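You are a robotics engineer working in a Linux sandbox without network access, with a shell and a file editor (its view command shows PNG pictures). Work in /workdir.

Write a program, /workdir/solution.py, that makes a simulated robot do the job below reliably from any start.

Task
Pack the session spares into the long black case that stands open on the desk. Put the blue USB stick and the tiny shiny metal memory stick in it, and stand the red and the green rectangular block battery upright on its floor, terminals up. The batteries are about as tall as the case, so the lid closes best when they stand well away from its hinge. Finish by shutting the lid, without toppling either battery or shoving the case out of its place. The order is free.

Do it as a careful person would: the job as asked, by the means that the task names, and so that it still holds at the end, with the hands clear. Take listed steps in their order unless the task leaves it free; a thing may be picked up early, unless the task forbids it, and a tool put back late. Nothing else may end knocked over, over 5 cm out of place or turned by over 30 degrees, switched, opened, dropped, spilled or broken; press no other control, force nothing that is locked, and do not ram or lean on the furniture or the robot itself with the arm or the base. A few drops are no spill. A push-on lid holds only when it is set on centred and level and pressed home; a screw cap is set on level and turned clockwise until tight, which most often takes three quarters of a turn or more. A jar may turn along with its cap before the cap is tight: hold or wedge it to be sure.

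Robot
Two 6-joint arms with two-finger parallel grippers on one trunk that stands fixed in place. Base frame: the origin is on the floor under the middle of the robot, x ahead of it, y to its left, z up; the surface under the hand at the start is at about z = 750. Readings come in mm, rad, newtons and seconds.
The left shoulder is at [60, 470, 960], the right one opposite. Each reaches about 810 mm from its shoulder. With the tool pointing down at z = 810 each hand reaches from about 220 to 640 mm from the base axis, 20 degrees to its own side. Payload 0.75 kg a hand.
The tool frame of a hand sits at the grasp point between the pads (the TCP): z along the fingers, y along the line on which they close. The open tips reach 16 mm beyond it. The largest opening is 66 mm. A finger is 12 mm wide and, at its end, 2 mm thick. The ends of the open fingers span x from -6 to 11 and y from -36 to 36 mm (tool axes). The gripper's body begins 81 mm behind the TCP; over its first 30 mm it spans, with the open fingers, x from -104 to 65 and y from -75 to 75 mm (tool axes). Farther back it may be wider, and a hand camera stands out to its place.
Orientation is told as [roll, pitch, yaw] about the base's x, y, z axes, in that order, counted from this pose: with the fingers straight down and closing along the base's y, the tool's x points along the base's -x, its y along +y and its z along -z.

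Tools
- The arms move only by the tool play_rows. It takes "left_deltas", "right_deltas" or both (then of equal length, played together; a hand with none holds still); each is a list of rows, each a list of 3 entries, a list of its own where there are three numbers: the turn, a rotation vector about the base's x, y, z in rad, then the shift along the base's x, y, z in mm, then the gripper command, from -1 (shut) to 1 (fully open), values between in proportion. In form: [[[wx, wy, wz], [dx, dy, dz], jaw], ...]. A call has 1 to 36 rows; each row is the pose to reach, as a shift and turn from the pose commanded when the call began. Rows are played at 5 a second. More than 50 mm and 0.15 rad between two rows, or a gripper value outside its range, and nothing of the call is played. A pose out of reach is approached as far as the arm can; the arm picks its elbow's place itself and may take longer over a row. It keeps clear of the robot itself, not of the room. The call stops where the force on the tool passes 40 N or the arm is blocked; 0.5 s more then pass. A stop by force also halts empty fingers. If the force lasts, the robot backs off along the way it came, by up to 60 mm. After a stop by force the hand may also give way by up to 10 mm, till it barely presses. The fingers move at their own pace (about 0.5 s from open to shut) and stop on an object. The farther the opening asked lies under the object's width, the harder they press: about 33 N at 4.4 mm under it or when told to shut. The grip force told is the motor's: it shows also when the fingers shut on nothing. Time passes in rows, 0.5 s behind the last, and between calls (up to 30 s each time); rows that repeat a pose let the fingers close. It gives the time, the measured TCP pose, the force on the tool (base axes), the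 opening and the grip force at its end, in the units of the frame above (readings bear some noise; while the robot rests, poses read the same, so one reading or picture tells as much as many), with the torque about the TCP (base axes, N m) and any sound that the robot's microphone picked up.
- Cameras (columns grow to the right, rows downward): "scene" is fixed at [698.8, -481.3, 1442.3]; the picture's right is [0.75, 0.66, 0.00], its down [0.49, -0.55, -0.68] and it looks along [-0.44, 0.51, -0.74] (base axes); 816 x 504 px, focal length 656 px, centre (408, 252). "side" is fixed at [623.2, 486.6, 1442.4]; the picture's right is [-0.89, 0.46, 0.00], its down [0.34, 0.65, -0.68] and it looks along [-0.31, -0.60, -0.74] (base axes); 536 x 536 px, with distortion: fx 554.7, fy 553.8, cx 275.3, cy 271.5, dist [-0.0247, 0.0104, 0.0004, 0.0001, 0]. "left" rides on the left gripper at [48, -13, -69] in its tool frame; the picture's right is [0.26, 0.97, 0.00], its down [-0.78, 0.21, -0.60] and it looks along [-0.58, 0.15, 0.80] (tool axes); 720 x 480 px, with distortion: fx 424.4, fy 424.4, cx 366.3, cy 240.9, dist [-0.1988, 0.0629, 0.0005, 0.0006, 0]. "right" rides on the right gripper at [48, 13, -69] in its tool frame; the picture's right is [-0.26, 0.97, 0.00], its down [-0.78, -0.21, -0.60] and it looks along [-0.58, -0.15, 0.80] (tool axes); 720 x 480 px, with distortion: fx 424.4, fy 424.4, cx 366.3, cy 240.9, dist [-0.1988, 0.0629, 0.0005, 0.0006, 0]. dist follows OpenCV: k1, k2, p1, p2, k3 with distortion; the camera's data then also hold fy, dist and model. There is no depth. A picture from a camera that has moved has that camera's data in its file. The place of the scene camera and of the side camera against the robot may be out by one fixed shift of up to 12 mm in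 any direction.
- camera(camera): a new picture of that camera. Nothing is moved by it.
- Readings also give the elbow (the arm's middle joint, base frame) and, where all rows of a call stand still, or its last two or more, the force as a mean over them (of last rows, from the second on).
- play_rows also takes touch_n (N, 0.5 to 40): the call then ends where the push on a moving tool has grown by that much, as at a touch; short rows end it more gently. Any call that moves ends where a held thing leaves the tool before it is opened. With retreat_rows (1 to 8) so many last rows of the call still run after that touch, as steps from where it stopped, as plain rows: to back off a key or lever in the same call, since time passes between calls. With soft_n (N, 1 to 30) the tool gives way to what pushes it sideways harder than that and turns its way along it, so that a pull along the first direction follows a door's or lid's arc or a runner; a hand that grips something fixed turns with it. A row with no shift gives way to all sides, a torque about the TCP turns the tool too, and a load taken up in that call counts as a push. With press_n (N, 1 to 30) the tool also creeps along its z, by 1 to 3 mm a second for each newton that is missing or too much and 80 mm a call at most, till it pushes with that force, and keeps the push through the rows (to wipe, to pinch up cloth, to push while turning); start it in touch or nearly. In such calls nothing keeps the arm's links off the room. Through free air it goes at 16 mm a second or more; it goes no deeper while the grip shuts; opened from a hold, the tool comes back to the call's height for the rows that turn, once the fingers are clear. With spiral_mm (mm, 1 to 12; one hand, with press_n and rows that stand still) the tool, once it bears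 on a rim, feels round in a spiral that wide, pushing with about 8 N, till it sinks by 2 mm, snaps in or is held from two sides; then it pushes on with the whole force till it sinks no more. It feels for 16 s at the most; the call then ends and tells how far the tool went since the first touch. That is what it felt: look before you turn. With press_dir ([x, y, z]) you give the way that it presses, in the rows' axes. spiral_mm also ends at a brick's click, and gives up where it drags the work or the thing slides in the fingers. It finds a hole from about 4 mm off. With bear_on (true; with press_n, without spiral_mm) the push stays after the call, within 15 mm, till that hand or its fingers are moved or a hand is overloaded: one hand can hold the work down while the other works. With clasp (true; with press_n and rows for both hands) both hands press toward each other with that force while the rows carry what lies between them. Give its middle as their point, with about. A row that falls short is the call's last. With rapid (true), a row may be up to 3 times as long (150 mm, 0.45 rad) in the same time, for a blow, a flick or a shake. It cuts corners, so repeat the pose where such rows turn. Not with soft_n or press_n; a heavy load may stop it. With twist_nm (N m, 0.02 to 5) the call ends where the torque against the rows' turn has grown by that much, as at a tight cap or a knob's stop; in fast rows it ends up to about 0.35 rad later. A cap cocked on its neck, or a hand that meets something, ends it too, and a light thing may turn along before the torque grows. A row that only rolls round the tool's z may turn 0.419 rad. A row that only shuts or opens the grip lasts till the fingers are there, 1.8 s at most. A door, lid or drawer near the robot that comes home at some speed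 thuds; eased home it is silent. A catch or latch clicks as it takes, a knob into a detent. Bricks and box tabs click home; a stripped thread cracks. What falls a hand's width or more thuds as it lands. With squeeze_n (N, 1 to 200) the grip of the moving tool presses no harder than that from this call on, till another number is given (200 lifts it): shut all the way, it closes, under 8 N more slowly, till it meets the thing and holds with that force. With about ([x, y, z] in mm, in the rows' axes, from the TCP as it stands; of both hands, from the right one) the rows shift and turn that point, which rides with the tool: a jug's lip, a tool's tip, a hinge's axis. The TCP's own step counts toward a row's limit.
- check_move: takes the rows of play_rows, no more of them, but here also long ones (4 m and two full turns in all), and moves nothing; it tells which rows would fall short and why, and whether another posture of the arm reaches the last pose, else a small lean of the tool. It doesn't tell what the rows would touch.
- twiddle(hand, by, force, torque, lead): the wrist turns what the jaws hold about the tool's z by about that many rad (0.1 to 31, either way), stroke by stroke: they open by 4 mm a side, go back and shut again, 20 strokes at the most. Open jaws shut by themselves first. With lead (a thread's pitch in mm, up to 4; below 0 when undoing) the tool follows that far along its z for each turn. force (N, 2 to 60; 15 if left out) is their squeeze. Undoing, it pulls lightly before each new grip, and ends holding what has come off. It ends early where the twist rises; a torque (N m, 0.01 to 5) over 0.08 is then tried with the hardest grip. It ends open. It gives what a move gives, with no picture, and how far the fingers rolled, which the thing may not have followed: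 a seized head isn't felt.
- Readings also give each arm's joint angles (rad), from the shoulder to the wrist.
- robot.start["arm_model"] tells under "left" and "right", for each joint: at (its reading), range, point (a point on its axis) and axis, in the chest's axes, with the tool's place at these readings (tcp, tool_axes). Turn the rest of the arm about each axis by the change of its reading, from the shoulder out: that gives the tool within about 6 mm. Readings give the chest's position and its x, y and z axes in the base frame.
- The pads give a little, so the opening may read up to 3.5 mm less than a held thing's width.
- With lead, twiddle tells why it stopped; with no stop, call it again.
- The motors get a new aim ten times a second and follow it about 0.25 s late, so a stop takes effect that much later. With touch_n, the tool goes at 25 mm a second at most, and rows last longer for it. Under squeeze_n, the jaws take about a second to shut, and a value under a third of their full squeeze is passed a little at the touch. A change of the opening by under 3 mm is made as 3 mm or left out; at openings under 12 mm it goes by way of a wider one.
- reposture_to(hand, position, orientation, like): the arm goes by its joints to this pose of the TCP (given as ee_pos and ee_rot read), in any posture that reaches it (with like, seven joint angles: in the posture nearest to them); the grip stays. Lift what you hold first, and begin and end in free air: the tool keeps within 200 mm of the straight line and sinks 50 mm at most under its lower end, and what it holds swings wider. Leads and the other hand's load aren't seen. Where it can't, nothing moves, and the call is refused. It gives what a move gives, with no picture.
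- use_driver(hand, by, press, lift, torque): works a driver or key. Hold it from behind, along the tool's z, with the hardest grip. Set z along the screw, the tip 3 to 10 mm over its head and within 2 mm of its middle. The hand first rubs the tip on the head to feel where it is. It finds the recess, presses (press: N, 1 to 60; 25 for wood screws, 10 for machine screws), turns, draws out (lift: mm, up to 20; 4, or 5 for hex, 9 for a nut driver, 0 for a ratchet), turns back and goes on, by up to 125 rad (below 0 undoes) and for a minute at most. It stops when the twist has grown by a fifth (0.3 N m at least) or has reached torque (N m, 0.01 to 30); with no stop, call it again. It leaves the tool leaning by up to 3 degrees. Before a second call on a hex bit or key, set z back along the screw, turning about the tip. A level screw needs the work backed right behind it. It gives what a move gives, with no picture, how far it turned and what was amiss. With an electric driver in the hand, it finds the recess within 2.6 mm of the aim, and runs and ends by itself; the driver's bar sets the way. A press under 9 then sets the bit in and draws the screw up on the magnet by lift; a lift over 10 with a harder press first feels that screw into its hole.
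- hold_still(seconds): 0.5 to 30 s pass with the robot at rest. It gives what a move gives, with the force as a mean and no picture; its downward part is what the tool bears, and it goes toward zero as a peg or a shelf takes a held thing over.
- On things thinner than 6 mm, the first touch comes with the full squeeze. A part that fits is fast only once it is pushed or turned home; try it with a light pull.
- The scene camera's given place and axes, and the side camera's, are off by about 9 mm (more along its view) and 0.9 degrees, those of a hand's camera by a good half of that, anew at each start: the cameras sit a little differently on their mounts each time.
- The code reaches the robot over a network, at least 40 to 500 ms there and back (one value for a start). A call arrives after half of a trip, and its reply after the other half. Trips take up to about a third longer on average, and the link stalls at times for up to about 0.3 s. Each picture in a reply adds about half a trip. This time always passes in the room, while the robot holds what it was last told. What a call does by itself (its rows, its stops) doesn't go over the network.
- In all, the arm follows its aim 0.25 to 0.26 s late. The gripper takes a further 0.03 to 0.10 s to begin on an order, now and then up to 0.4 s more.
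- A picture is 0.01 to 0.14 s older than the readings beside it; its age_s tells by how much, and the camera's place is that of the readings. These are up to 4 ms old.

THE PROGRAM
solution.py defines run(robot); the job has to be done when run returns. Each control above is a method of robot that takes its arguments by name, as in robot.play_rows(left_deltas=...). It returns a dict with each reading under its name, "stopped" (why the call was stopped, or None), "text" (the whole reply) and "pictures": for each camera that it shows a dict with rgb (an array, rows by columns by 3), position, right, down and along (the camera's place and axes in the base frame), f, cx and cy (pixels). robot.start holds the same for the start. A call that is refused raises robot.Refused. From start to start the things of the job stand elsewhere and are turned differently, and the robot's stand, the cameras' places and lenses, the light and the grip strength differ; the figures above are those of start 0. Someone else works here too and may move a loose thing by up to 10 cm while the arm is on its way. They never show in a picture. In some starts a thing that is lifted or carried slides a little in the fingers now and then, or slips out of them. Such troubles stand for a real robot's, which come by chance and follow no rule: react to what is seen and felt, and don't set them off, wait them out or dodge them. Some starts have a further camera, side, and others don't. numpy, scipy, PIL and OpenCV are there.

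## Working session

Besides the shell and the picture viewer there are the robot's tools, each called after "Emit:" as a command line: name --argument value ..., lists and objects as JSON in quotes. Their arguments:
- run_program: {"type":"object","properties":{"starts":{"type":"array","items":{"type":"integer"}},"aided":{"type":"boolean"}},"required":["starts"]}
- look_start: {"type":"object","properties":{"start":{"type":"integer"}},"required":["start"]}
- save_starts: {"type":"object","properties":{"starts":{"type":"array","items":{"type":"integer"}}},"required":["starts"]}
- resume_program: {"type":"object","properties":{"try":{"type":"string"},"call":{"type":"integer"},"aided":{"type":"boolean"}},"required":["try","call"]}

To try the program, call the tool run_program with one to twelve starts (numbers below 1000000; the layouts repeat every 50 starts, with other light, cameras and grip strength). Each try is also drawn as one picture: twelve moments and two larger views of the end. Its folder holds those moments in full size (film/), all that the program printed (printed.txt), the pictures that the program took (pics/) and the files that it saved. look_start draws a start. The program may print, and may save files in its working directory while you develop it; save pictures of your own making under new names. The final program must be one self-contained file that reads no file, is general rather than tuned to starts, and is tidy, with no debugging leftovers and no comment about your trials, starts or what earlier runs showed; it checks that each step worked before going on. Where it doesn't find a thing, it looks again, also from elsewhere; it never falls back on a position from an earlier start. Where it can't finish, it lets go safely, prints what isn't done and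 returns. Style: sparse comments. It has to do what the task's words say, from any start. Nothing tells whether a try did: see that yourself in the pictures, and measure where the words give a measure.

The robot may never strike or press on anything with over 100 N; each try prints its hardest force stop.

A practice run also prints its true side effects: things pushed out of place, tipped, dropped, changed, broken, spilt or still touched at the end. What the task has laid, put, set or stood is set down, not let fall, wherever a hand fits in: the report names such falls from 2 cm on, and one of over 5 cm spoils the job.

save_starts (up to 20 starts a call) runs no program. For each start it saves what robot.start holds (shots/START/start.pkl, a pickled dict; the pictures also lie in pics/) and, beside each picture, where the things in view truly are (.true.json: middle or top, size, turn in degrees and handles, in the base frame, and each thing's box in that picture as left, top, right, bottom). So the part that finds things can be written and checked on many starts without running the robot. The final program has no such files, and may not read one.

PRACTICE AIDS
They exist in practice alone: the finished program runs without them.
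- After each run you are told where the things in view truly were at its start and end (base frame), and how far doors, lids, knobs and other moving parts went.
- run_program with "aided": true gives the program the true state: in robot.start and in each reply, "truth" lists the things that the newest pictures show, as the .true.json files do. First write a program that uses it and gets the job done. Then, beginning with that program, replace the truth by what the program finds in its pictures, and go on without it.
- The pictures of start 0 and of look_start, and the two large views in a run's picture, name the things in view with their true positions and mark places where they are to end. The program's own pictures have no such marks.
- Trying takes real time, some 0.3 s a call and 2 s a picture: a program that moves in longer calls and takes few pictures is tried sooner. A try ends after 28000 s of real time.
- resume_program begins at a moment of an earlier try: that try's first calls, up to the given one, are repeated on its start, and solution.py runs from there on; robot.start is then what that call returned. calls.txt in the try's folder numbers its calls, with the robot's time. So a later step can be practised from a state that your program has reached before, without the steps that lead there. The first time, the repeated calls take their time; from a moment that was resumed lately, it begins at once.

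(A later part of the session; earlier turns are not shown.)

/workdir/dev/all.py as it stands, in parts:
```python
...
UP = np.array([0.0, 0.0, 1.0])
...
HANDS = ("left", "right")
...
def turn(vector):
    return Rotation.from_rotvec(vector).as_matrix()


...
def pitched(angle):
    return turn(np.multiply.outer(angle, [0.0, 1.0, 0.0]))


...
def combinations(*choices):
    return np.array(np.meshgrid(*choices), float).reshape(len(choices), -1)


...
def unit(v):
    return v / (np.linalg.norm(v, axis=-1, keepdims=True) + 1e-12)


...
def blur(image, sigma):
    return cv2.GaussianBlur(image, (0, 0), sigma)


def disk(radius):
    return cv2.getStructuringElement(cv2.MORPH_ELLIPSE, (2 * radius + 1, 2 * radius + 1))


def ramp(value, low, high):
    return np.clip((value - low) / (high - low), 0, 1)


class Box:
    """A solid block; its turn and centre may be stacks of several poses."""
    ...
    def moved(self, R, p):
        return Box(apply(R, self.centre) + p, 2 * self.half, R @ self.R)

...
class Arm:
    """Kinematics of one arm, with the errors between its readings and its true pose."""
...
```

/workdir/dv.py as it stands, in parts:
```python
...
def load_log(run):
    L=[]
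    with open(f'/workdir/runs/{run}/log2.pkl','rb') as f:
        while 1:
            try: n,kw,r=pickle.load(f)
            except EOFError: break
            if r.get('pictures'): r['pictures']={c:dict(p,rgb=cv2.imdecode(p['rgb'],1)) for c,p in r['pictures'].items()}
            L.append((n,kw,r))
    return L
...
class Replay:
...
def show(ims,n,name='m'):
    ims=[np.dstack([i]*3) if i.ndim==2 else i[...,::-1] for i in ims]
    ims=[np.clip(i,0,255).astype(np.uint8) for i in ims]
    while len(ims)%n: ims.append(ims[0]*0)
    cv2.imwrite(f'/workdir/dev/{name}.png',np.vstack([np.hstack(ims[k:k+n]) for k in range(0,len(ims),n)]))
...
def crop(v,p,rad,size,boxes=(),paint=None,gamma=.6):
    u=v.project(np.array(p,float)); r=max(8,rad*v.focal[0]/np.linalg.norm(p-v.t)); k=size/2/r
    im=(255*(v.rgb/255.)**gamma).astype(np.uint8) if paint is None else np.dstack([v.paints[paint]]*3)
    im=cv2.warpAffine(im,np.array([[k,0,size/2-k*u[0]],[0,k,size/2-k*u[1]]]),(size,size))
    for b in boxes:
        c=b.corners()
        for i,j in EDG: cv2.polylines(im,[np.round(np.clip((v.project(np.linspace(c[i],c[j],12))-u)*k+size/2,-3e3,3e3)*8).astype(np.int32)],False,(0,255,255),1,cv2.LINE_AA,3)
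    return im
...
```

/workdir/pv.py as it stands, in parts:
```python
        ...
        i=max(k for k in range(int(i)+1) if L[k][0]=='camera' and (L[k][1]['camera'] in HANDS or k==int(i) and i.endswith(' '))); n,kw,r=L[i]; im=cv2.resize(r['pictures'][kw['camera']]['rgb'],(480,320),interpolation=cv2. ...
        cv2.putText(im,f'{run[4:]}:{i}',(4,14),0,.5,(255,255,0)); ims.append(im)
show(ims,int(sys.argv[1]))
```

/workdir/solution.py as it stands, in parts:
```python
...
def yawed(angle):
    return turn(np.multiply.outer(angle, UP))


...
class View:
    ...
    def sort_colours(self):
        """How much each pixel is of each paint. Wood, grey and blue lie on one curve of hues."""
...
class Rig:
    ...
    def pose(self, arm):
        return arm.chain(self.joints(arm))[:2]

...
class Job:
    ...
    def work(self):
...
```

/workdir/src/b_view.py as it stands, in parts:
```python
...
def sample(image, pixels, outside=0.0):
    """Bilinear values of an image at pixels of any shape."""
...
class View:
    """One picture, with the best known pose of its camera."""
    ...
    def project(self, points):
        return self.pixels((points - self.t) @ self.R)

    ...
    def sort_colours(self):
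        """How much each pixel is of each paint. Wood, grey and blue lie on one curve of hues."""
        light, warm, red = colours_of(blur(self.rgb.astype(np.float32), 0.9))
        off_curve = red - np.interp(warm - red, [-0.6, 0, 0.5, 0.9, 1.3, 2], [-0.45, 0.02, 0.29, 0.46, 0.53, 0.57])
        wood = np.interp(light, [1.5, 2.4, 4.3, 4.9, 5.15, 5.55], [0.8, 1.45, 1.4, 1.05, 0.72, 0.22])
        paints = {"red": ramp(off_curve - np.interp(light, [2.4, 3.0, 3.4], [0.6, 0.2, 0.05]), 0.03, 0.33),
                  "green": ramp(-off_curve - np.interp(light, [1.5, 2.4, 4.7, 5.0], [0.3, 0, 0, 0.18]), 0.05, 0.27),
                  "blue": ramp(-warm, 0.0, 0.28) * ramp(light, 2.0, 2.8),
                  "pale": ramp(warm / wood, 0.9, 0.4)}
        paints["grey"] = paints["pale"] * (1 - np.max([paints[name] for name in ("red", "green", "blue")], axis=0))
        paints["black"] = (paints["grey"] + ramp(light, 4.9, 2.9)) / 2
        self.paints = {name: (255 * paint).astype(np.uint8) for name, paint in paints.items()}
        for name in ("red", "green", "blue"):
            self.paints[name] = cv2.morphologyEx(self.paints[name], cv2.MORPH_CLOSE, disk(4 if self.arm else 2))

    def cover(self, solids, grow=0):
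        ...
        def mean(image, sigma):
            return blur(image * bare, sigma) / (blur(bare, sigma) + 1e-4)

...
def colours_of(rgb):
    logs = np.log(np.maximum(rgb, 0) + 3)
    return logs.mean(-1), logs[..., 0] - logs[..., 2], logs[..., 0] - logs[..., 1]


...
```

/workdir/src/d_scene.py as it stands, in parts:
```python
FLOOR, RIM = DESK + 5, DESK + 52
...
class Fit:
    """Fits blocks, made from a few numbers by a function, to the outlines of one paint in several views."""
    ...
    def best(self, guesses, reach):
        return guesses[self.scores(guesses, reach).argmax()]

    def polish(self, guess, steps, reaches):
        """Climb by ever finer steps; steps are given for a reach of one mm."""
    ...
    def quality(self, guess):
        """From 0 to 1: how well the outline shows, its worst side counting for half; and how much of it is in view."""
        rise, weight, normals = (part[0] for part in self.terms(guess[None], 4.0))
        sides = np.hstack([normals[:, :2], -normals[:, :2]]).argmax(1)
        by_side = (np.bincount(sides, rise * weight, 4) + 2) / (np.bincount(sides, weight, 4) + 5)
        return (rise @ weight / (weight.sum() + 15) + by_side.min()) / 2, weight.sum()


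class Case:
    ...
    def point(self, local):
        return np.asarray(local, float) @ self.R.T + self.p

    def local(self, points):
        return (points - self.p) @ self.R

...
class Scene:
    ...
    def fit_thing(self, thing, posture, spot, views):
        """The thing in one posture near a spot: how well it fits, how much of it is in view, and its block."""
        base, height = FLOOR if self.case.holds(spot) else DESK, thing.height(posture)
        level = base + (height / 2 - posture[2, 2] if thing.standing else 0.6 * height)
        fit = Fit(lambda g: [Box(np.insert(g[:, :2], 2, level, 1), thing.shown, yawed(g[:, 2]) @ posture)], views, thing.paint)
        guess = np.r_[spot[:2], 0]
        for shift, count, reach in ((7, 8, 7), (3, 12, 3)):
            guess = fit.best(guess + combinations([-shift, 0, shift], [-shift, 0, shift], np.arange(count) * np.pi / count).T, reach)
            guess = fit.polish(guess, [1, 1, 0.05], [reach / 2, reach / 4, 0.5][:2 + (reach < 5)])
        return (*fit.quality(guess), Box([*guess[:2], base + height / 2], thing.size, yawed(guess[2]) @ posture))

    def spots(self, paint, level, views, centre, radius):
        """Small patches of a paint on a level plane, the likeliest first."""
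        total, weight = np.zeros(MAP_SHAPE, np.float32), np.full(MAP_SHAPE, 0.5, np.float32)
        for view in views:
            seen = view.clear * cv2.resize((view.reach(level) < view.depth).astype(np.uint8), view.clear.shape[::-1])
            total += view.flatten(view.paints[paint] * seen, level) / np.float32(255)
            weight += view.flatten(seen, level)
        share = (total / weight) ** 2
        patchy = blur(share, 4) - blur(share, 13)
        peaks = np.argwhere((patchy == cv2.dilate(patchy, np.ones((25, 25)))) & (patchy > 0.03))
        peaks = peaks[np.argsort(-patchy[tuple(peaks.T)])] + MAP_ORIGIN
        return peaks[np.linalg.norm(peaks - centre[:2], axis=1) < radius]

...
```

```bash
cd /workdir; grep -B3 TROUBLE runs/015_start14/out.txt | cut -c1-120 | head -9; grep -h "confirm" runs/015*/out.txt | awk '{q=($6=="stick"||$6=="battery")?$7:0; printf "%s:%s ", substr($5,1,1), q}' | fold -w 200; echo; grep -H "down \[" runs/015*/out.txt | sed 's/runs.015_start//; s/.out.txt//' | awk -F'[][]' '{split($2,a," "); if (a[3]>4||a[3]<-2) print}' | cut -c1-100; grep -h "inspect" runs/015*/out.txt | awk '{printf "%s:%s ", substr($5,1,1), $7}' | fold -w 200; echo; grep -h "press -4" runs/015*/out.txt | awk '{printf "%s ", $5}'; echo; grep -h " case " runs/015*/out.txt | grep -v " T " | awk '{printf "%s ", $NF}'
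```

```text
 58 139s choose the red battery True ((0.85 0.23 left False) (7.01 4.17 right False))
 60 147s confirm the red battery 0.44 269.90 [0.  0.5 0. ]
 63 150s confirm the red battery 0.25 306.03 [-0.2 -0.2  0. ]
 63 150s TROUBLE the red battery is not where it was
--
 80 185s confirm the memory stick 0.93 286.36 [0.  0.5 0. ]
 82 191s      T memor [ 182. -265.  752.] 102.00 0 true-est 
 83 191s confirm the memory stick 0.27 177.92 [ 8.8 28.   0. ]
 83 191s TROUBLE the memory stick is not where it was
U:0.68 U:0.68 m:0.86 m:0.70 r:0.94 r:0.93 g:0.91 g:0.76 U:0.95 U:0.95 m:0.78 m:0.78 r:0.94 r:0.92 g:0.89 g:0.88 U:0.91 U:0.89 m:0.91 m:0.55 r:0.90 r:0.95 g:0.89 g:0.94 U:0.95 U:0.95 r:0.44 r:0.25 m:0.
93 m:0.27 m:0.93 m:0.94 r:0.94 r:0.86 g:0.66 g:0.95 U:0.95 U:0.01 U:0.95 U:0.95 m:0.82 m:0.88 r:0.84 r:0.84 g:0.62 g:0.69 U:0.82 U:0.81 m:0.67 m:0.65 r:0.76 r:0.84 g:0.92 g:0.84 U:0.95 U:0.94 m:0.87 m
:0.01 m:0.87 m:0.90 r:0.86 r:0.86 g:0.88 g:0.84 U:0.95 U:0.95 m:0.93 m:0.01 m:0.93 m:0.94 r:0.93 r:0.87 g:0.72 g:0.57 U:0.93 U:0.01 U:0.67 U:0.81 m:0.77 m:0.64 r:0.93 r:0.83 g:0.95 g:0.85 U:0.84 U:0.8
1 m:0.93 m:0.91 r:0.86 r:0.86 g:0.91 g:0.89 
11: 49 113s down [ 2.7 -0.3  4.2] (3.40 3.00 5.30) 3.22 38.80
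13: 73 211s down [ 2.9 -1.7  7.9] (3.70 -4.10 15.20) 1.14 16.30
14:114 261s down [1.9 0.8 4.1] (-2.30 -0.50 3.10) 2.24 10.80
14:151 344s down [ 4.  -2.3 12.3] (-2.20 7.10 14.60) 2.59 16.30
15: 86 180s down [ 1.5 -2.3  5.1] (1.80 -4.10 5.40) 0.76 16.30
15:105 221s down [ 0.7 -3.   4.2] (3.00 -2.70 4.80) 1.69 16.30
6: 88 185s down [ 2.5 -1.9  6.1] (0.50 -1.30 11.20) 0.90 16.50
r:0.57 g:0.52 U:0.70 m:0.07 r:0.75 g:0.59 U:0.62 m:0.14 r:0.68 g:0.54 U:0.89 m:0.07 r:0.65 g:0.47 U:0.71 m:0.12 r:0.49 g:0.36 U:0.70 m:0.07 r:0.70 g:0.47 U:0.63 m:0.08 r:0.42 g:0.72 U:0.58 m:0.16 r:0.
31 g:0.74 U:0.65 m:0.17 r:0.47 g:0.60 U:0.63 m:0.09 
808.32 808.54 808.91 809.20 809.14 810.46 809.33 808.53 809.23 
0.24 0.20 0.21 0.16 0.12 0.13 0.10 0.20 0.15 0.15 0.17 0.15 0.20 0.13 0.16 0.12 0.20 
```

```bash
cd /workdir; cat > pp.py <<'E'
# pp.py ncols run:call:paint ... -> picture and paint, cropped round the paint
exec(open('dv.py').read())
ims=[]; last=None
for a in sys.argv[2:]:
    run,i,paint=a.split(':')
    if run!=last: L=load_log(run); last=run
    i=max(k for k in range(int(i)+1) if L[k][0]=='camera' and L[k][1]['camera'] in HANDS); n,kw,r=L[i]; c=kw['camera']
    v=View(c,r['pictures'][c],r,Arm(c,L[0][2]))
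    im=(255*(v.rgb/255.)**.7).astype(np.uint8)[40:400,180:540]; pm=v.paints[paint][40:400,180:540]
    im=cv2.resize(im,(240,240),interpolation=cv2.INTER_AREA); cv2.putText(im,f'{run[4:]}:{i}',(4,14),0,.45,(255,255,0)); ims+=[im,cv2.resize(pm,(240,240),interpolation=cv2.INTER_AREA)]
show(ims,int(sys.argv[1]))
E
grep -h "inspect the red" runs/015_start{9,16,5}/out.txt | cut -c1-60;  python pp.py 6 015_start14:60:red 015_start14:63:red 015_start14:150:green 015_start6:87:red 015_start13:72:red 015_start9:80:green
```

```text
 89 192s inspect the red battery 0.47 215.78 [-8.  -3.5 -0. 
 94 211s inspect the red battery 0.49 213.50 [-0.5 -2.  -0. 
112 286s inspect the red battery 0.70 214.75 [-9.5  1.8 -0. Traceback (most recent call last):
  File "/workdir/pp.py", line 8, in <module>
    v=View(c,r['pictures'][c],r,Arm(c,L[0][2]))
  File "/workdir/dev/all.py", line 249, in __init__
    self.q, self.gap = joints_of(reading, arm), reading[name + "_finger_gap"]
                       ~~~~~~~~~^^^^^^^^^^^^^^
  File "/workdir/dev/all.py", line 351, in joints_of
    return np.array(reading[arm.name + "_joint angles"])[arm.JOINTS]
                    ~~~~~~~^^^^^^^^^^^^^^^^^^^^^^^^^^^^
KeyError: 'left_joint angles'
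```

View /workdir/dev/m.png

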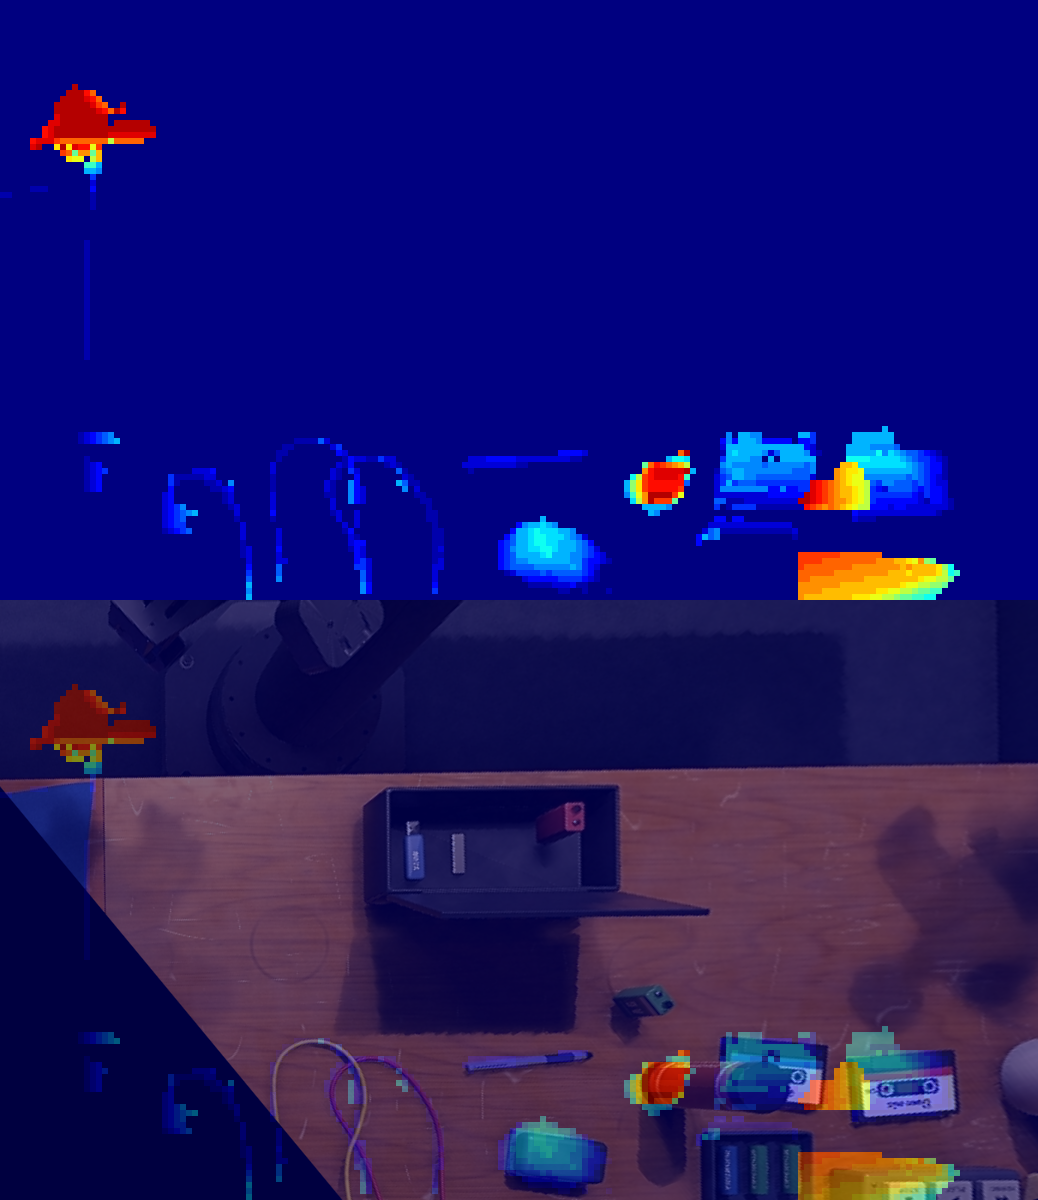

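```bash
cd /workdir; sed -i 's/v=View(c,r\[.pictures.\]\[c\],r,Arm(c,L\[0\]\[2\]))/rd=[x for m,_,x in L[:i] if m!="camera"][-1]; v=View(c,r["pictures"][c],rd,Arm(c,L[0][2]))/' pp.py; python pp.py 4 015_start14:60:red 015_start14:63:red 015_start14:150:green 015_start6:87:red 015_start13:72:red 015_start9:80:green
```

```text
(no output)
```

View /workdir/dev/m.png

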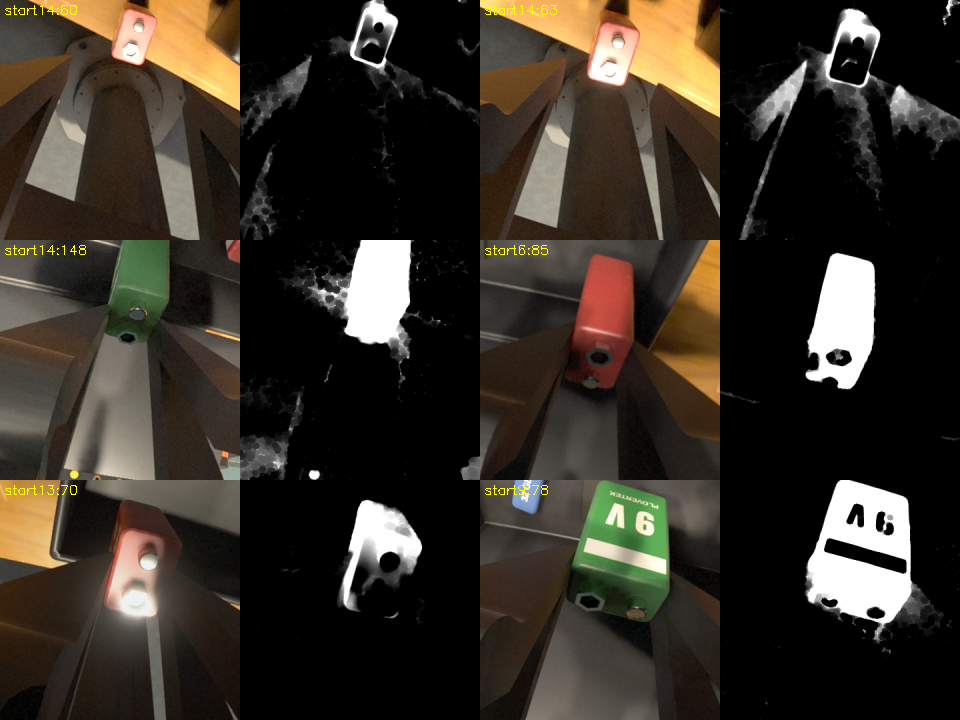

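```bash
cd /workdir; mkdir -p dev/ds; cat > ds.py <<'E'
exec(open('dv.py').read())
import copy
def lean(v): return {k:(copy.deepcopy(x) if k=='arm' else x) for k,x in v.__dict__.items() if k not in('paints','grain','bare','reading','sight')}
def plain(x):
    if isinstance(x,(list,tuple)): return [plain(y) for y in x]
    if isinstance(x,dict): return {k:plain(y) for k,y in x.items()}
    n=type(x).__name__
    if n=='View': return ('V',plain(lean(x)))
    if n in('Arm','Box','Case','Thing'): return (n,plain(x.__dict__))
    return x
for run in sys.argv[1:]:
    s=open(f'/workdir/runs/{run}/solution.py').read().split('import pickle,traceback')[0]
    G={'say':lambda *a:None,'__name__':'sol'}; exec(compile(s,'sol','exec'),G); J=G['Job']; rp=Replay(run); D=[]
    def tr(): return [x for _,_,x in rp.L[:rp.n+1] if x.get('truth')][-1]['truth']
    def watch(job,views):
        g=job.grasp
        D.append(plain(dict(kind='held' if g and g.arm.name==views[0].name else 'watch',n=rp.n,views=views,case=job.scene.case,thing=g and g.thing,load=g and g.load,pose=g and job.rig.pose(g.arm),truth=tr())))
    li=J.look_inside
    def look_inside(job):
        v=li(job); D.append(plain(dict(kind='inside',n=rp.n,views=v,case=job.scene.case,things=job.scene.things,truth=tr()))); return v
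    ft=G['Scene'].fit_thing
    def fit_thing(sc,thing,posture,spot,views):
        r=ft(sc,thing,posture,spot,views)
        if len(views)==1: D.append(plain(dict(kind='confirm',n=rp.n,views=views,case=sc.case,thing=thing,q=r[0],truth=tr())))
        return r
    J.watch=watch; J.look_inside=look_inside; G['Scene'].fit_thing=fit_thing
    try: J(rp).work()
    except End as e: print(run,'ended at',e,'of',len(rp.L))
    pickle.dump(D,open(f'dev/ds/{run}.pkl','wb')); print(run,len(D),flush=True)
E
cat >> dv.py <<'E'
def revive(x):
    if isinstance(x,tuple) and len(x)==2 and isinstance(x[0],str):
        o=object.__new__({'V':View}.get(x[0]) or globals()[x[0]]); o.__dict__.update(revive(x[1]))
        if x[0]=='V': o.sort_colours()
        return o
    if isinstance(x,list): return [revive(y) for y in x]
    if isinstance(x,dict): return {k:revive(y) for k,y in x.items()}
    return x
def dataset(kind,pat='*'):
    for f in sorted(glob.glob(f'/workdir/dev/ds/{pat}.pkl')):
        for d in pickle.load(open(f,'rb')):
            if d['kind']==kind: yield f.split('/')[-1][:-4].replace('_start','s')[1:],revive(d)
def true_local(d,name,near):
    c=[t for t in d['truth'] if t['name']=='microphone case']
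    if not c: return None
    c=c[0]; T=[dict(t,local=(np.array(t['centre'])-np.r_[c['centre'][:2],0])@yawed(np.radians(c['yaw']+90))) for t in d['truth'] if t['name']==name]
    return min(T,key=lambda t:np.linalg.norm(t['local']-near)) if T else None
E
export OMP_NUM_THREADS=1 OPENBLAS_NUM_THREADS=1; (python ds.py 015_start{5,6,8,9,10} 014_start3 > dev/a.log 2>&1 &) ; timeout 560 python ds.py 015_start{11,13,14,15,16} 014_start7 2>&1 | grep -v "not where"; cat dev/a.log | grep -v "not where"
```

```text
015_start11 15
015_start13 15
the green battery came down on something
stopped in row 17 (left hand): the held thing left the tool; the commanded pose is now the measured one
015_start14 16
015_start15 16
015_start16 14
014_start7 15
015_start5 16
015_start6 17
015_start8 17
015_start9 14
015_start10 14
014_start3 14
```

```bash
cd /workdir; python - <<'E'
p='src/b_view.py'; s=open(p).read()
s=s.replace('''        self.paints = {name: (255 * paint).astype(np.uint8) for name, paint in paints.items()}
        for name in ("red", "green", "blue"):
            self.paints[name] = cv2.morphologyEx(self.paints[name], cv2.MORPH_CLOSE, disk(4 if self.arm else 2))
''','''        around = cv2.medianBlur((45 * light).astype(np.uint8), 131 if self.arm else 35) / 45
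        paints["shiny"] = ramp(np.abs(light - around), 0.05, 0.4) * paints["grey"]
        self.paints = {name: (255 * paint).astype(np.uint8) for name, paint in paints.items()}
        for name in ("red", "green", "blue"):
            small, wide = (disk(4), np.ones((55, 55))) if self.arm else (disk(2), np.ones((9, 9)))
            glare = cv2.morphologyEx(self.paints[name], cv2.MORPH_CLOSE, wide) * ramp(light, 4.8, 5.15)
            self.paints[name] = cv2.morphologyEx(np.maximum(self.paints[name], glare.astype(np.uint8)), cv2.MORPH_CLOSE, small)
''')
open(p,'w').write(s)
p='src/d_scene.py'; s=open(p).read()
s=s.replace('''        fit = Fit(lambda g: [Box(np.insert(g[:, :2], 2, level, 1), thing.shown, yawed(g[:, 2]) @ posture)], views, thing.paint)
''','''        paint = "shiny" if (thing.paint, base) == ("grey", FLOOR) else thing.paint
        fit = Fit(lambda g: [Box(np.insert(g[:, :2], 2, level, 1), thing.shown, yawed(g[:, 2]) @ posture)], views, paint)
''')
open(p,'w').write(s)
E
cat > t10.py <<'E'
exec(open('dv.py').read())
np.set_printoptions(precision=0,suppress=True,linewidth=200,sign=' ')
NAME={'red':'block battery','green':'block battery','blue':'usb stick','grey':'memory stick'}
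sc=object.__new__(Scene); ims=[]
for run,d in dataset('inside'):
    sc.case=d['case']; o='%6s'%run
    if not d['things'][0].packed: continue
    for th in d['things']:
        q,w,b=sc.fit_thing(th,np.eye(3),th.box.centre,d['views']); t=true_local(d,NAME[th.paint],sc.case.local(th.box.centre))
        o+='|%.2f %s'%(q,(sc.case.local(b.centre)-t['local'])[:2] if t else '   ?   ')
        if th.standing: o+=' l%.2f'%max(sc.fit_thing(th,p,th.box.centre,d['views'])[0] for p in th.postures[1:])
        if th.paint=='grey':
            o+=' f%.2f'%max(r[0] for r in [sc.fit_thing(th,np.eye(3),sc.case.point([x,y,0]),d['views']) for x in(-20,20) for y in range(-85,90,34)] if np.linalg.norm(r[2].centre-b.centre)>12)
        if th.paint in sys.argv[1:]: ims+=[crop(v,b.centre,40,150,[b],p) for v in d['views'] for p in (None,th.paint if th.paint!='grey' else 'shiny')]
    print(o,flush=True)
if ims: show(ims,8)
E
python t10.py grey
```

```text
  14s3|0.47 [-1.  1.] l0.46|0.64 [-1. -0.] l0.35|0.62 [-7.  2.]|0.14 [  1.  13.] f0.27
  14s7|0.41 [ 3. -0.] l0.54|0.63 [ 2. -2.] l0.25|0.63 [-6.  1.]|0.26 [-2. -0.] f0.26
 15s10|0.57 [ 1.  3.] l0.47|0.52 [-0.  1.] l0.46|0.66 [-5.  1.]|0.06 [-5.  3.] f0.45
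 15s11|0.75 [ 2.  3.] l0.41|0.59 [-0.  2.] l0.42|0.64 [-4.  5.]|0.21 [  7.  11.] f0.28
 15s13|0.68 [ 4. -3.] l0.45|0.54 [ 0. -3.] l0.41|0.90 [ 7. -2.]|0.18 [-5. -7.] f0.47
 15s15|0.65 [ 1. -2.] l0.43|0.46 [-1. -2.] l0.45|0.71 [ 6. -0.]|0.36 [-1. -2.] f0.26
 15s16|0.49 [ 2.  1.] l0.39|0.35 [ 1. -0.] l0.43|0.70 [ 6.  1.]|0.19 [ -4. -14.] f0.29
  15s5|0.70 [-8.  3.] l0.44|0.47 [-2.  2.] l0.46|0.63 [ 7.  0.]|0.18 [-3.  2.] f0.34
  15s6|0.42 [ 2.  3.] l0.47|0.72 [ 2.  1.] l0.34|0.60 [ 8.  1.]|0.12 [-3.  1.] f0.34
  15s8|0.31 [ 2.  3.] l0.52|0.74 [ 2.  1.] l0.28|0.65 [-6.  2.]|0.19 [-0.  3.] f0.29
  15s9|0.44 [-7. -1.] l0.55|0.60 [ 1. -1.] l0.31|0.63 [ 7. -2.]|0.22 [ 2. -0.] f0.28
```

View /workdir/dev/m.png

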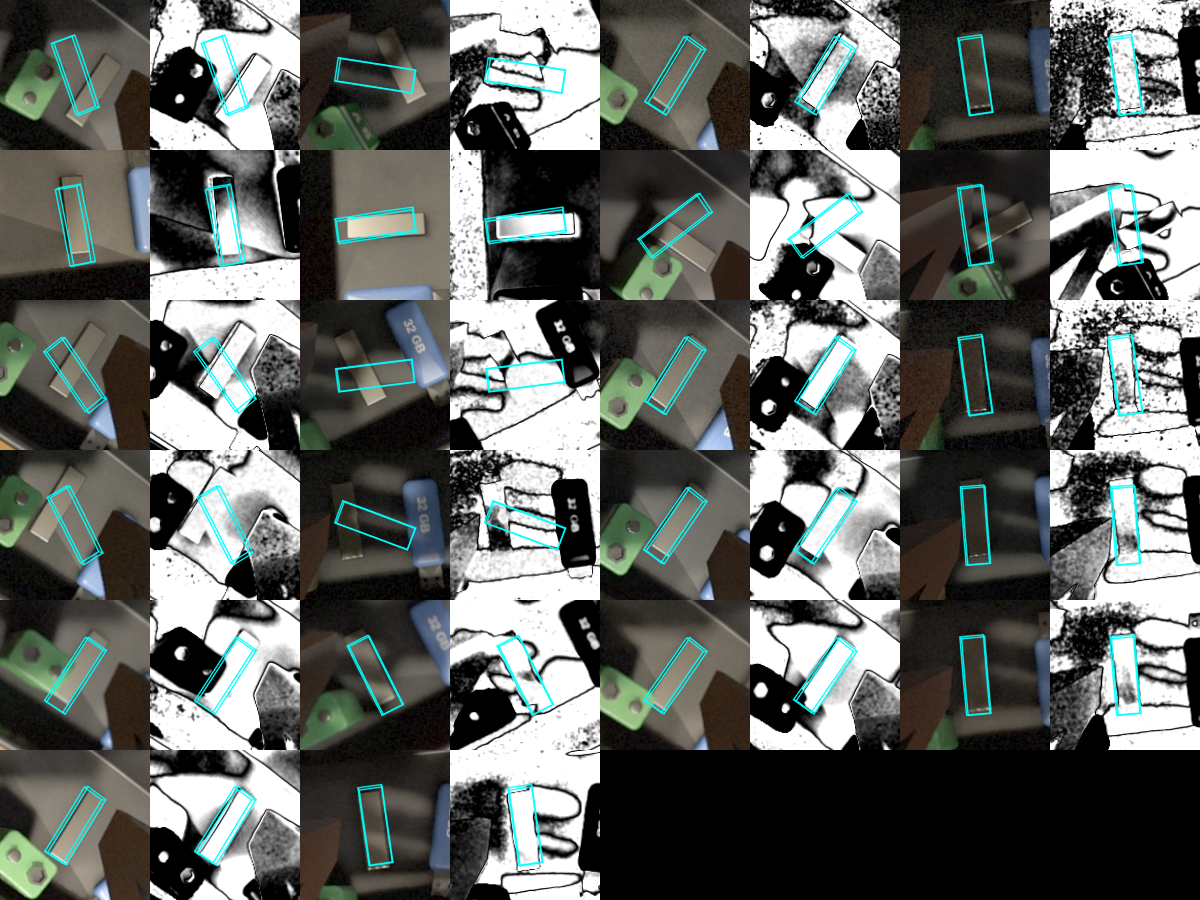

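```bash
cd /workdir; python - <<'E'
p='src/b_view.py'; s=open(p).read()
s=s.replace('''        around = cv2.medianBlur((45 * light).astype(np.uint8), 131 if self.arm else 35) / 45
        paints["shiny"] = ramp(np.abs(light - around), 0.05, 0.4) * paints["grey"]
''','''        sheen = cv2.morphologyEx(blur(light, 1), cv2.MORPH_TOPHAT, np.ones((51, 51) if self.arm else (15, 15)))
        paints["shiny"] = ramp(sheen, 0.05, 0.4) * paints["grey"]
''')
open(p,'w').write(s)
E
sed -i 's/if ims: show(ims,8)/if ims: show(ims[:24],8)/' t10.py; python t10.py red | cut -c1-7,70-
```

```text
  14s3|[ 0. -1.] f0.39
  14s7|[-14.  -1.] f0.30
 15s10|[-0.  2.] f0.30
 15s11|[ 1.  3.] f0.40
 15s13|[  0. -18.] f0.48
 15s15|[-9. -2.] f0.23
 15s16|[-9. -0.] f0.40
  15s5|[ 1.  1.] f0.51
  15s6|[-6. -3.] f0.46
  15s8|[ 1.  3.] f0.38
  15s9|[ 0.  2.] f0.32
```

View /workdir/dev/m.png

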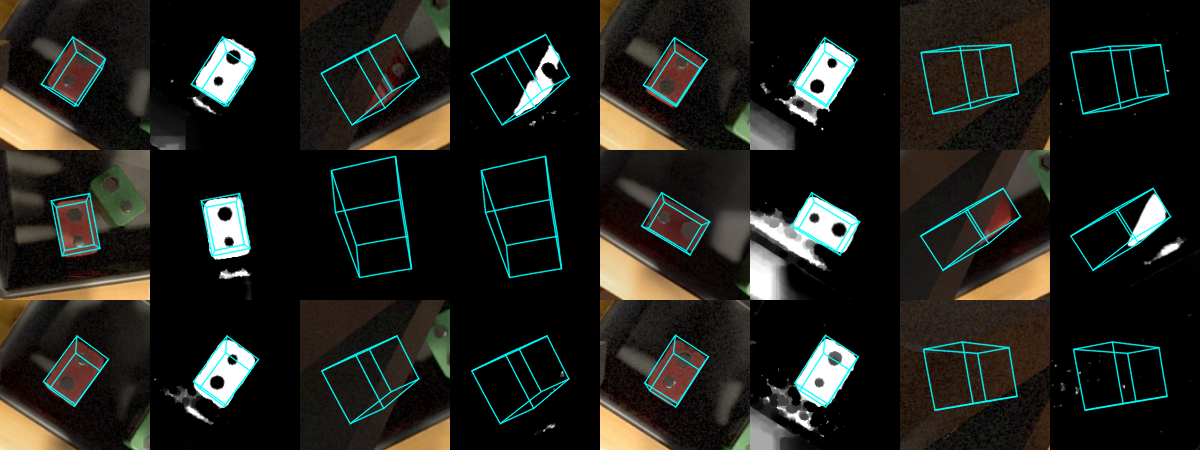

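```bash
cd /workdir; python - <<'E'
p='src/b_view.py'; s=open(p).read()
s=s.replace('''        sheen = cv2.morphologyEx(blur(light, 1), cv2.MORPH_TOPHAT, np.ones((51, 51) if self.arm else (15, 15)))
        paints["shiny"] = ramp(sheen, 0.05, 0.4) * paints["grey"]
''','')
s=s.replace("wide) * ramp(light, 4.8, 5.15)","wide) * ramp(light, 4.8, 5.15) * paints[\"pale\"]")
open(p,'w').write(s)
p='src/d_scene.py'; s=open(p).read()
s=s.replace('''        paint = "shiny" if (thing.paint, base) == ("grey", FLOOR) else thing.paint
        fit = Fit(lambda g: [Box(np.insert(g[:, :2], 2, level, 1), thing.shown, yawed(g[:, 2]) @ posture)], views, paint)
''','''        fit = Fit(lambda g: [Box(np.insert(g[:, :2], 2, level, 1), thing.shown, yawed(g[:, 2]) @ posture)], views, thing.paint,
                  lowest=(base == FLOOR) * (base + height - 20))
''')
s=s.replace('''    def spots(self''','''    def trace(self, thing, view):
        """Like fit_thing, for bare metal on the case's floor, of which only the crisp edges show."""
        length, width = np.int32(thing.size[:2] // 2)
        light = blur(colours_of(view.rgb.astype(np.float32) + 12)[0], 1.2)
        found = []
        for yaw in np.radians(np.arange(0, 180, 4)):
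            points = np.insert(np.mgrid[-130:131, -130:131].transpose(1, 2, 0), 2, 0, 2) @ yawed(yaw).T
            points = points + self.case.p + (FLOOR + thing.size[2]) * UP
            pixels = view.project(points)
            seen = sample(view.clear, pixels) * (np.abs(self.case.local(points)[..., :2]) < [46, 106]).all(-1)
            along, across = np.abs(np.gradient(sample(light, pixels))) * seen
            ends, sides = (ramp(a - 2 * b - ndimage.grey_opening(a, shape), 0, 0.02) for a, b, shape in
                           ((along, across, (5, 1)), (across, along, (1, 5))))
            ends = ndimage.uniform_filter(ndimage.maximum_filter(ends, (3, 1)), (1, 2 * width - 3))
            sides = ndimage.uniform_filter(ndimage.maximum_filter(sides, (1, 2)), (2 * length - 3, 1))
            score = np.sqrt(np.abs(np.roll(sides, width, 1) * np.roll(sides, -width, 1))) * (1 + np.roll(ends, length, 0) + np.roll(ends, -length, 0)) / 3
            centre = points.reshape(-1, 3)[score.argmax()] - thing.size[2] / 2 * UP
            found.append((score.max(), 0, Box(centre, thing.size, yawed(yaw))))
        return max(found, key=lambda item: item[0])

    def spots(self''')
open(p,'w').write(s)
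E
cat > t10.py <<'E'
exec(open('dv.py').read())
np.set_printoptions(precision=0,suppress=True,linewidth=200,sign=' ')
NAME={'red':'block battery','green':'block battery','blue':'usb stick','grey':'memory stick'}
sc=object.__new__(Scene); ims=[]
for run,d in dataset('inside'):
    sc.case=d['case']; o='%6s'%run
    if not d['things'][0].packed: continue
    for th in d['things']:
        if th.paint not in sys.argv[1:]: continue
        t=true_local(d,NAME[th.paint],sc.case.local(th.box.centre))
        for q,w,b in [sc.fit_thing(th,np.eye(3),th.box.centre,d['views'])] if th.paint!='grey' else [sc.trace(th,v) for v in d['views']]:
            o+='|%.2f %s'%(q,(sc.case.local(b.centre)-t['local'])[:2] if t else '   ?   ')
        if th.standing: o+=' l%.2f'%max(sc.fit_thing(th,p,th.box.centre,d['views'])[0] for p in th.postures[1:])
    print(o,flush=True)
E
time python t10.py red green grey
```

```text
  14s3|0.47 [-1.  1.] l0.49|0.57 [-2.  0.] l0.35|0.98 [-0.  1.]|0.81 [-2. -0.]
  14s7|0.41 [ 3. -0.] l0.61|0.57 [ 2. -3.] l0.44|0.88 [ 1.  1.]|0.91 [-0. -0.]
 15s10|0.57 [ 1.  3.] l0.47|0.61 [ 1.  2.] l0.48|0.91 [-1.  3.]|1.00 [-1.  2.]
 15s11|0.55 [ 2.  2.] l0.42|0.61 [-0.  3.] l0.42|0.57 [ 1.  4.]|0.44 [ -7. -55.]
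 15s13|0.76 [ 4. -2.] l0.55|0.56 [ 0. -4.] l0.29|0.95 [ 3. -3.]|0.74 [ 1. -2.]
 15s15|0.73 [ 1. -1.] l0.55|0.46 [ 2. -3.] l0.38|0.93 [ 1. -1.]|0.69 [-1.  0.]
 15s16|0.49 [ 2.  1.] l0.40|0.58 [ 1. -0.] l0.41|0.92 [-1.  1.]|0.54 [ -5. -37.]
  15s5|0.70 [-8.  3.] l0.57|0.57 [-2.  1.] l0.55|0.75 [-1.  3.]|0.62 [ 1.  1.]
  15s6|0.63 [ 2.  3.] l0.56|0.76 [ 2.  1.] l0.51|0.76 [ 3.  2.]|0.54 [ -1. -41.]
  15s8|0.28 [ 2.  5.] l0.54|0.63 [ 2.  2.] l0.37|0.83 [ 1.  4.]|0.67 [ 2.  3.]
  15s9|0.58 [ 3.  1.] l0.57|0.49 [-1. -3.] l0.38|0.55 [-12.  25.]|0.96 [-2.  2.]
real	0m13.509s
user	0m13.118s
sys	0m0.341s
```

```bash
cd /workdir; python - <<'E'
p='src/d_scene.py'; s=open(p).read()
s=s.replace('''    def trace(self''','''    def fit_held(self, thing, load, pose, view):
        """How well a battery fits that may have slid or turned in the fingers, and its block in the hand."""
        def loads(guesses, size):
            return Box(load.centre + np.insert(guesses[..., :2], 1, 0, -1), size, turn(guesses[..., 2:]) @ load.R)

        fit = Fit(lambda guesses: [loads(guesses, thing.shown).moved(*pose)], [view], thing.paint, False)
        guess = fit.best(combinations([-6, 0, 6], [0, 6, 12], [0], [-0.3, -0.15, 0, 0.15, 0.3], [0]).T, 4)
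        guess = fit.polish(guess, [1, 1, 0.02, 0.03, 0.04], [3, 1.5, 0.7])
        return fit.quality(guess)[0], loads(guess, thing.size)

    def terminals(self, thing, box, view):
        """From 0 to 1: how clearly both terminals show on a battery's top; NaN if that is not in sight."""
        top = box.centre + 22 * box.R[:, 2]
        marks = [[x + dx, dy, 0] for x in (-6.4, 6.4) for dx, dy in ((0, 0), (1.2, 0), (-1.2, 0), (0, 1.2), (0, -1.2))]
        marks += [[x, y, 0] for x in (-6, 0, 6) for y in (-6, 6)]
        x, y, yaw = combinations(range(-5, 6), range(-5, 6), [-0.2, 0, 0.2])
        points = top + (marks @ yawed(yaw) + np.c_[x, y, 0 * x][:, None]) @ box.R.T
        pixels, middle = view.project(points), view.project(top)
        hidden = sample(view.clear, pixels).mean() < 0.8 or sample(view.depth, middle / 3) < (top - view.t) @ view.R[:, 2] - 5
        if hidden or unit(view.t - top) @ box.R[:, 2] < 0.45:
            return np.nan
        shades = sample(view.paints[thing.paint], pixels) / 255
        return (np.percentile(shades[:, 10:], 25, 1) - np.maximum(shades[:, :5].mean(1), shades[:, 5:10].mean(1))).max()

    def trace(self''')
open(p,'w').write(s)
E
cat > t11.py <<'E'
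exec(open('dv.py').read())
np.set_printoptions(precision=0,suppress=True,linewidth=200,sign=' ')
sc=object.__new__(Scene); ims=[]
for run,d in dataset('held'):
    th=d['thing']; sc.case=d['case']
    if not th.standing: continue
    pose=d['pose']; pose=[np.array(x) for x in pose]; b0=d['load'].moved(*pose); t=true_local(d,'block battery',sc.case.local(b0.centre))
    q,l=sc.fit_held(th,d['load'],pose,d['views'][0]); b=l.moved(*pose)
    f=lambda b:'%s yaw%4.0f tilt%3.0f'%(sc.case.local(b.centre)-t['local'] if t else '',(np.degrees(np.arctan2(b.R[1,0],b.R[0,0]))-(t['yaw'] if t else 0)+90)%180-90,np.degrees(np.arccos(b.R[2,2])))
    print('%6s'%run,th.paint[0],f(b0),'| %.2f'%q,f(b),'| true tilt',t and t['tilt'])
o=''
for run,d in dataset('inside'):
    sc.case=d['case']
    for th in d['things'][:2]:
        if th.packed: o+=' '+'/'.join('%.2f'%sc.terminals(th,th.box,v) for v in d['views'])
print(o)
E
time python t11.py
```

```text
  14s3 r [-0.  1. -1.] yaw   0 tilt  0 | 0.70 [-2.  1. -7.] yaw   0 tilt  5 | true tilt 1
  14s3 g [-0.  3. -2.] yaw  -1 tilt  0 | 0.82 [ 4.  2. -6.] yaw  21 tilt 11 | true tilt 7
  14s7 r [ 2. -1.  2.] yaw   0 tilt  0 | 0.83 [-3. -1. -8.] yaw  -5 tilt  8 | true tilt 1
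  14s7 g [ 1. -0. -0.] yaw   0 tilt  0 | 0.73 [-0. -0. -1.] yaw   4 tilt  6 | true tilt 0
 15s10 r [-0.  3. -1.] yaw  -1 tilt  0 | 0.89 [ 2.  3. -5.] yaw   0 tilt  4 | true tilt 0
 15s10 g [ 1.  3. -1.] yaw   2 tilt  0 | 0.34 [ 2.  1. -2.] yaw  14 tilt 28 | true tilt 0
 15s11 r [ 3.  0. -1.] yaw  -8 tilt  0 | 0.71 [ 1.  0. -4.] yaw   1 tilt  1 | true tilt 0
 15s11 g [ 0.  3. -0.] yaw  -1 tilt  1 | 0.90 [ 2.  3. -2.] yaw   2 tilt  2 | true tilt 1
 15s13 r [ 5. -4.  9.] yaw  -0 tilt  0 | 0.64 [ -1.  -4. -16.] yaw  -2 tilt  6 | true tilt 4
 15s13 g [ 2. -4.  1.] yaw   0 tilt  0 | 0.86 [ 1. -4. -1.] yaw  -2 tilt  0 | true tilt 1
 15s14 r [-2.  2.  2.] yaw   1 tilt  0 | 0.48 [-4.  2. -6.] yaw   1 tilt  4 | true tilt 1
 15s14 g [-5.  1. 13.] yaw   1 tilt  0 | 0.86 [ 1.  1. -1.] yaw  -4 tilt  2 | true tilt 7
 15s15 r [-0.  0. -1.] yaw  -1 tilt  0 | 0.64 [ 1.  0. -0.] yaw  -3 tilt  3 | true tilt 0
 15s15 g [ 0. -0.  0.] yaw   0 tilt  1 | 0.83 [ 3. -0.  2.] yaw   5 tilt  5 | true tilt 1
 15s16 r [ 3.  0. -0.] yaw   0 tilt  0 | 0.53 [-0.  0. -3.] yaw   2 tilt  2 | true tilt 0
 15s16 g [-1. -0. -1.] yaw   1 tilt  0 | 0.88 [-1. -0. -3.] yaw  -2 tilt  4 | true tilt 0
  15s5 r [ 1.  2. -1.] yaw  -1 tilt  0 | 0.72 [-4.  2. -8.] yaw  -1 tilt  5 | true tilt 1
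  15s5 g [-1.  2.  0.] yaw   0 tilt  0 | 0.92 [ 1.  2. -1.] yaw  -2 tilt  1 | true tilt 0
  15s6 r [-3. -1.  3.] yaw  -0 tilt  0 | 0.85 [-2. -1. -0.] yaw  -2 tilt  9 | true tilt 4
  15s6 g [-3.  2.  3.] yaw  -0 tilt  1 | 0.87 [-3.  2.  1.] yaw   2 tilt  9 | true tilt 4
  15s8 r [-2.  0. -1.] yaw  -1 tilt  0 | 0.85 [-2.  0. -1.] yaw   2 tilt  7 | true tilt 1
  15s8 g [ 0.  3. -1.] yaw  -2 tilt  0 | 0.85 [-1.  3. -1.] yaw   4 tilt  2 | true tilt 1
  15s9 r [ 1.  2.  2.] yaw   1 tilt  0 | 0.66 [ 1.  2.  1.] yaw   3 tilt  2 | true tilt 0
  15s9 g [ 3.  3.  0.] yaw  -0 tilt  0 | 0.58 [ 4.  2. -4.] yaw   8 tilt 10 | true tilt 6
 0.97/nan 0.48/0.00 0.99/nan 0.45/nan 0.97/nan 0.77/nan 0.88/nan 0.56/0.00 1.00/nan 0.75/0.38 0.68/nan 0.49/nan 1.00/nan 0.48/nan 0.99/nan 0.45/nan 0.49/nan 0.43/nan 0.73/nan 0.00/nan 0.79/nan 0.22/nan
real	0m5.304s
user	0m4.792s
sys	0m0.686s
```

```bash
cd /workdir; python - <<'E'
p='src/d_scene.py'; s=open(p).read()
a=s.index("    def fit_held"); b=s.index("    def terminals"); s=s[:a]+s[b:]
s=s.replace('''        shades = sample(view.paints[thing.paint], pixels) / 255
        return (np.percentile(shades[:, 10:], 25, 1) - np.maximum(shades[:, :5].mean(1), shades[:, 5:10].mean(1))).max()
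''','''        colours = sample(np.log(blur(view.rgb.astype(np.float32), 1) + 10), pixels)
        odd = np.linalg.norm(colours - np.median(colours[:, 10:], 1)[:, None], axis=-1)
        marked = np.median(odd[:, :10].reshape(-1, 2, 5), -1).min(1) - odd[:, 10:].mean(1)
        return (ramp(marked, 0, 0.4) * sample(view.paints[thing.paint], pixels[:, 10:]).mean(1) / 255).max()
''')
open(p,'w').write(s)
E
cat > t11.py <<'E'
exec(open('dv.py').read())
sc=object.__new__(Scene); ims=[]
o='';n=''
for run,d in dataset('inside'):
    sc.case=d['case']
    for th in d['things'][:2]:
        if th.packed: o+=' '+'/'.join('%.2f'%sc.terminals(th,th.box,v) for v in d['views']).replace('/nan','')
print(o); o=''; c=''
for run,d in dataset('confirm'):
    sc.case=d['case']; th=d['thing']; v=d['views'][0]
    q,w,b=sc.fit_thing(th,np.eye(3),th.box.centre,[v]); c+=' %s%.2f'%(th.paint[0],q) if q<.7 else ''
    if th.standing:
        o+=' %.2f'%sc.terminals(th,b,v)
        n+=' %.2f'%np.nanmax([-1]+[sc.terminals(th,Box(b.centre+b.R@s*[-9,-13,0][k],b.half*2,b.R@R),v) for k,s,R in((0,[1,0,0],pitched(np.pi/2)@yawed(0)),(0,[-1,0,0],pitched(-np.pi/2)))])
print(o);print(n.replace(' -1.00','')); print(c)
E
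time python t11.py
```

```text
 1.00 0.99/1.00 1.00 1.00 1.00 1.00 1.00 1.00/1.00 1.00 0.82/1.00 1.00 1.00 1.00 1.00 1.00 1.00 1.00 0.84 1.00 1.00 1.00 1.00
 1.00 1.00 1.00 1.00 1.00 1.00 1.00 1.00 1.00 1.00 1.00 1.00 1.00 1.00 1.00 1.00 1.00 1.00 1.00 1.00 0.64 0.63 1.00 1.00 1.00 1.00 1.00 1.00 1.00 1.00 1.00 1.00 1.00 1.00 1.00 1.00 1.00 1.00 1.00 1.00 0.54 0.33 1.00 1.00 1.00 0.54 1.00 1.00 1.00 1.00
 0.27 0.29 0.37 0.00 0.00 0.01 0.06 0.08 0.00 0.07
 r0.69 b0.68 b0.68 g0.55 r0.57 r0.57 g0.27 g0.66 b0.01 g0.62 g0.69 g0.67 g0.65 g0.01 g0.01 g0.57 b0.01 g0.64
real	0m6.006s
user	0m5.587s
sys	0m0.514s
```

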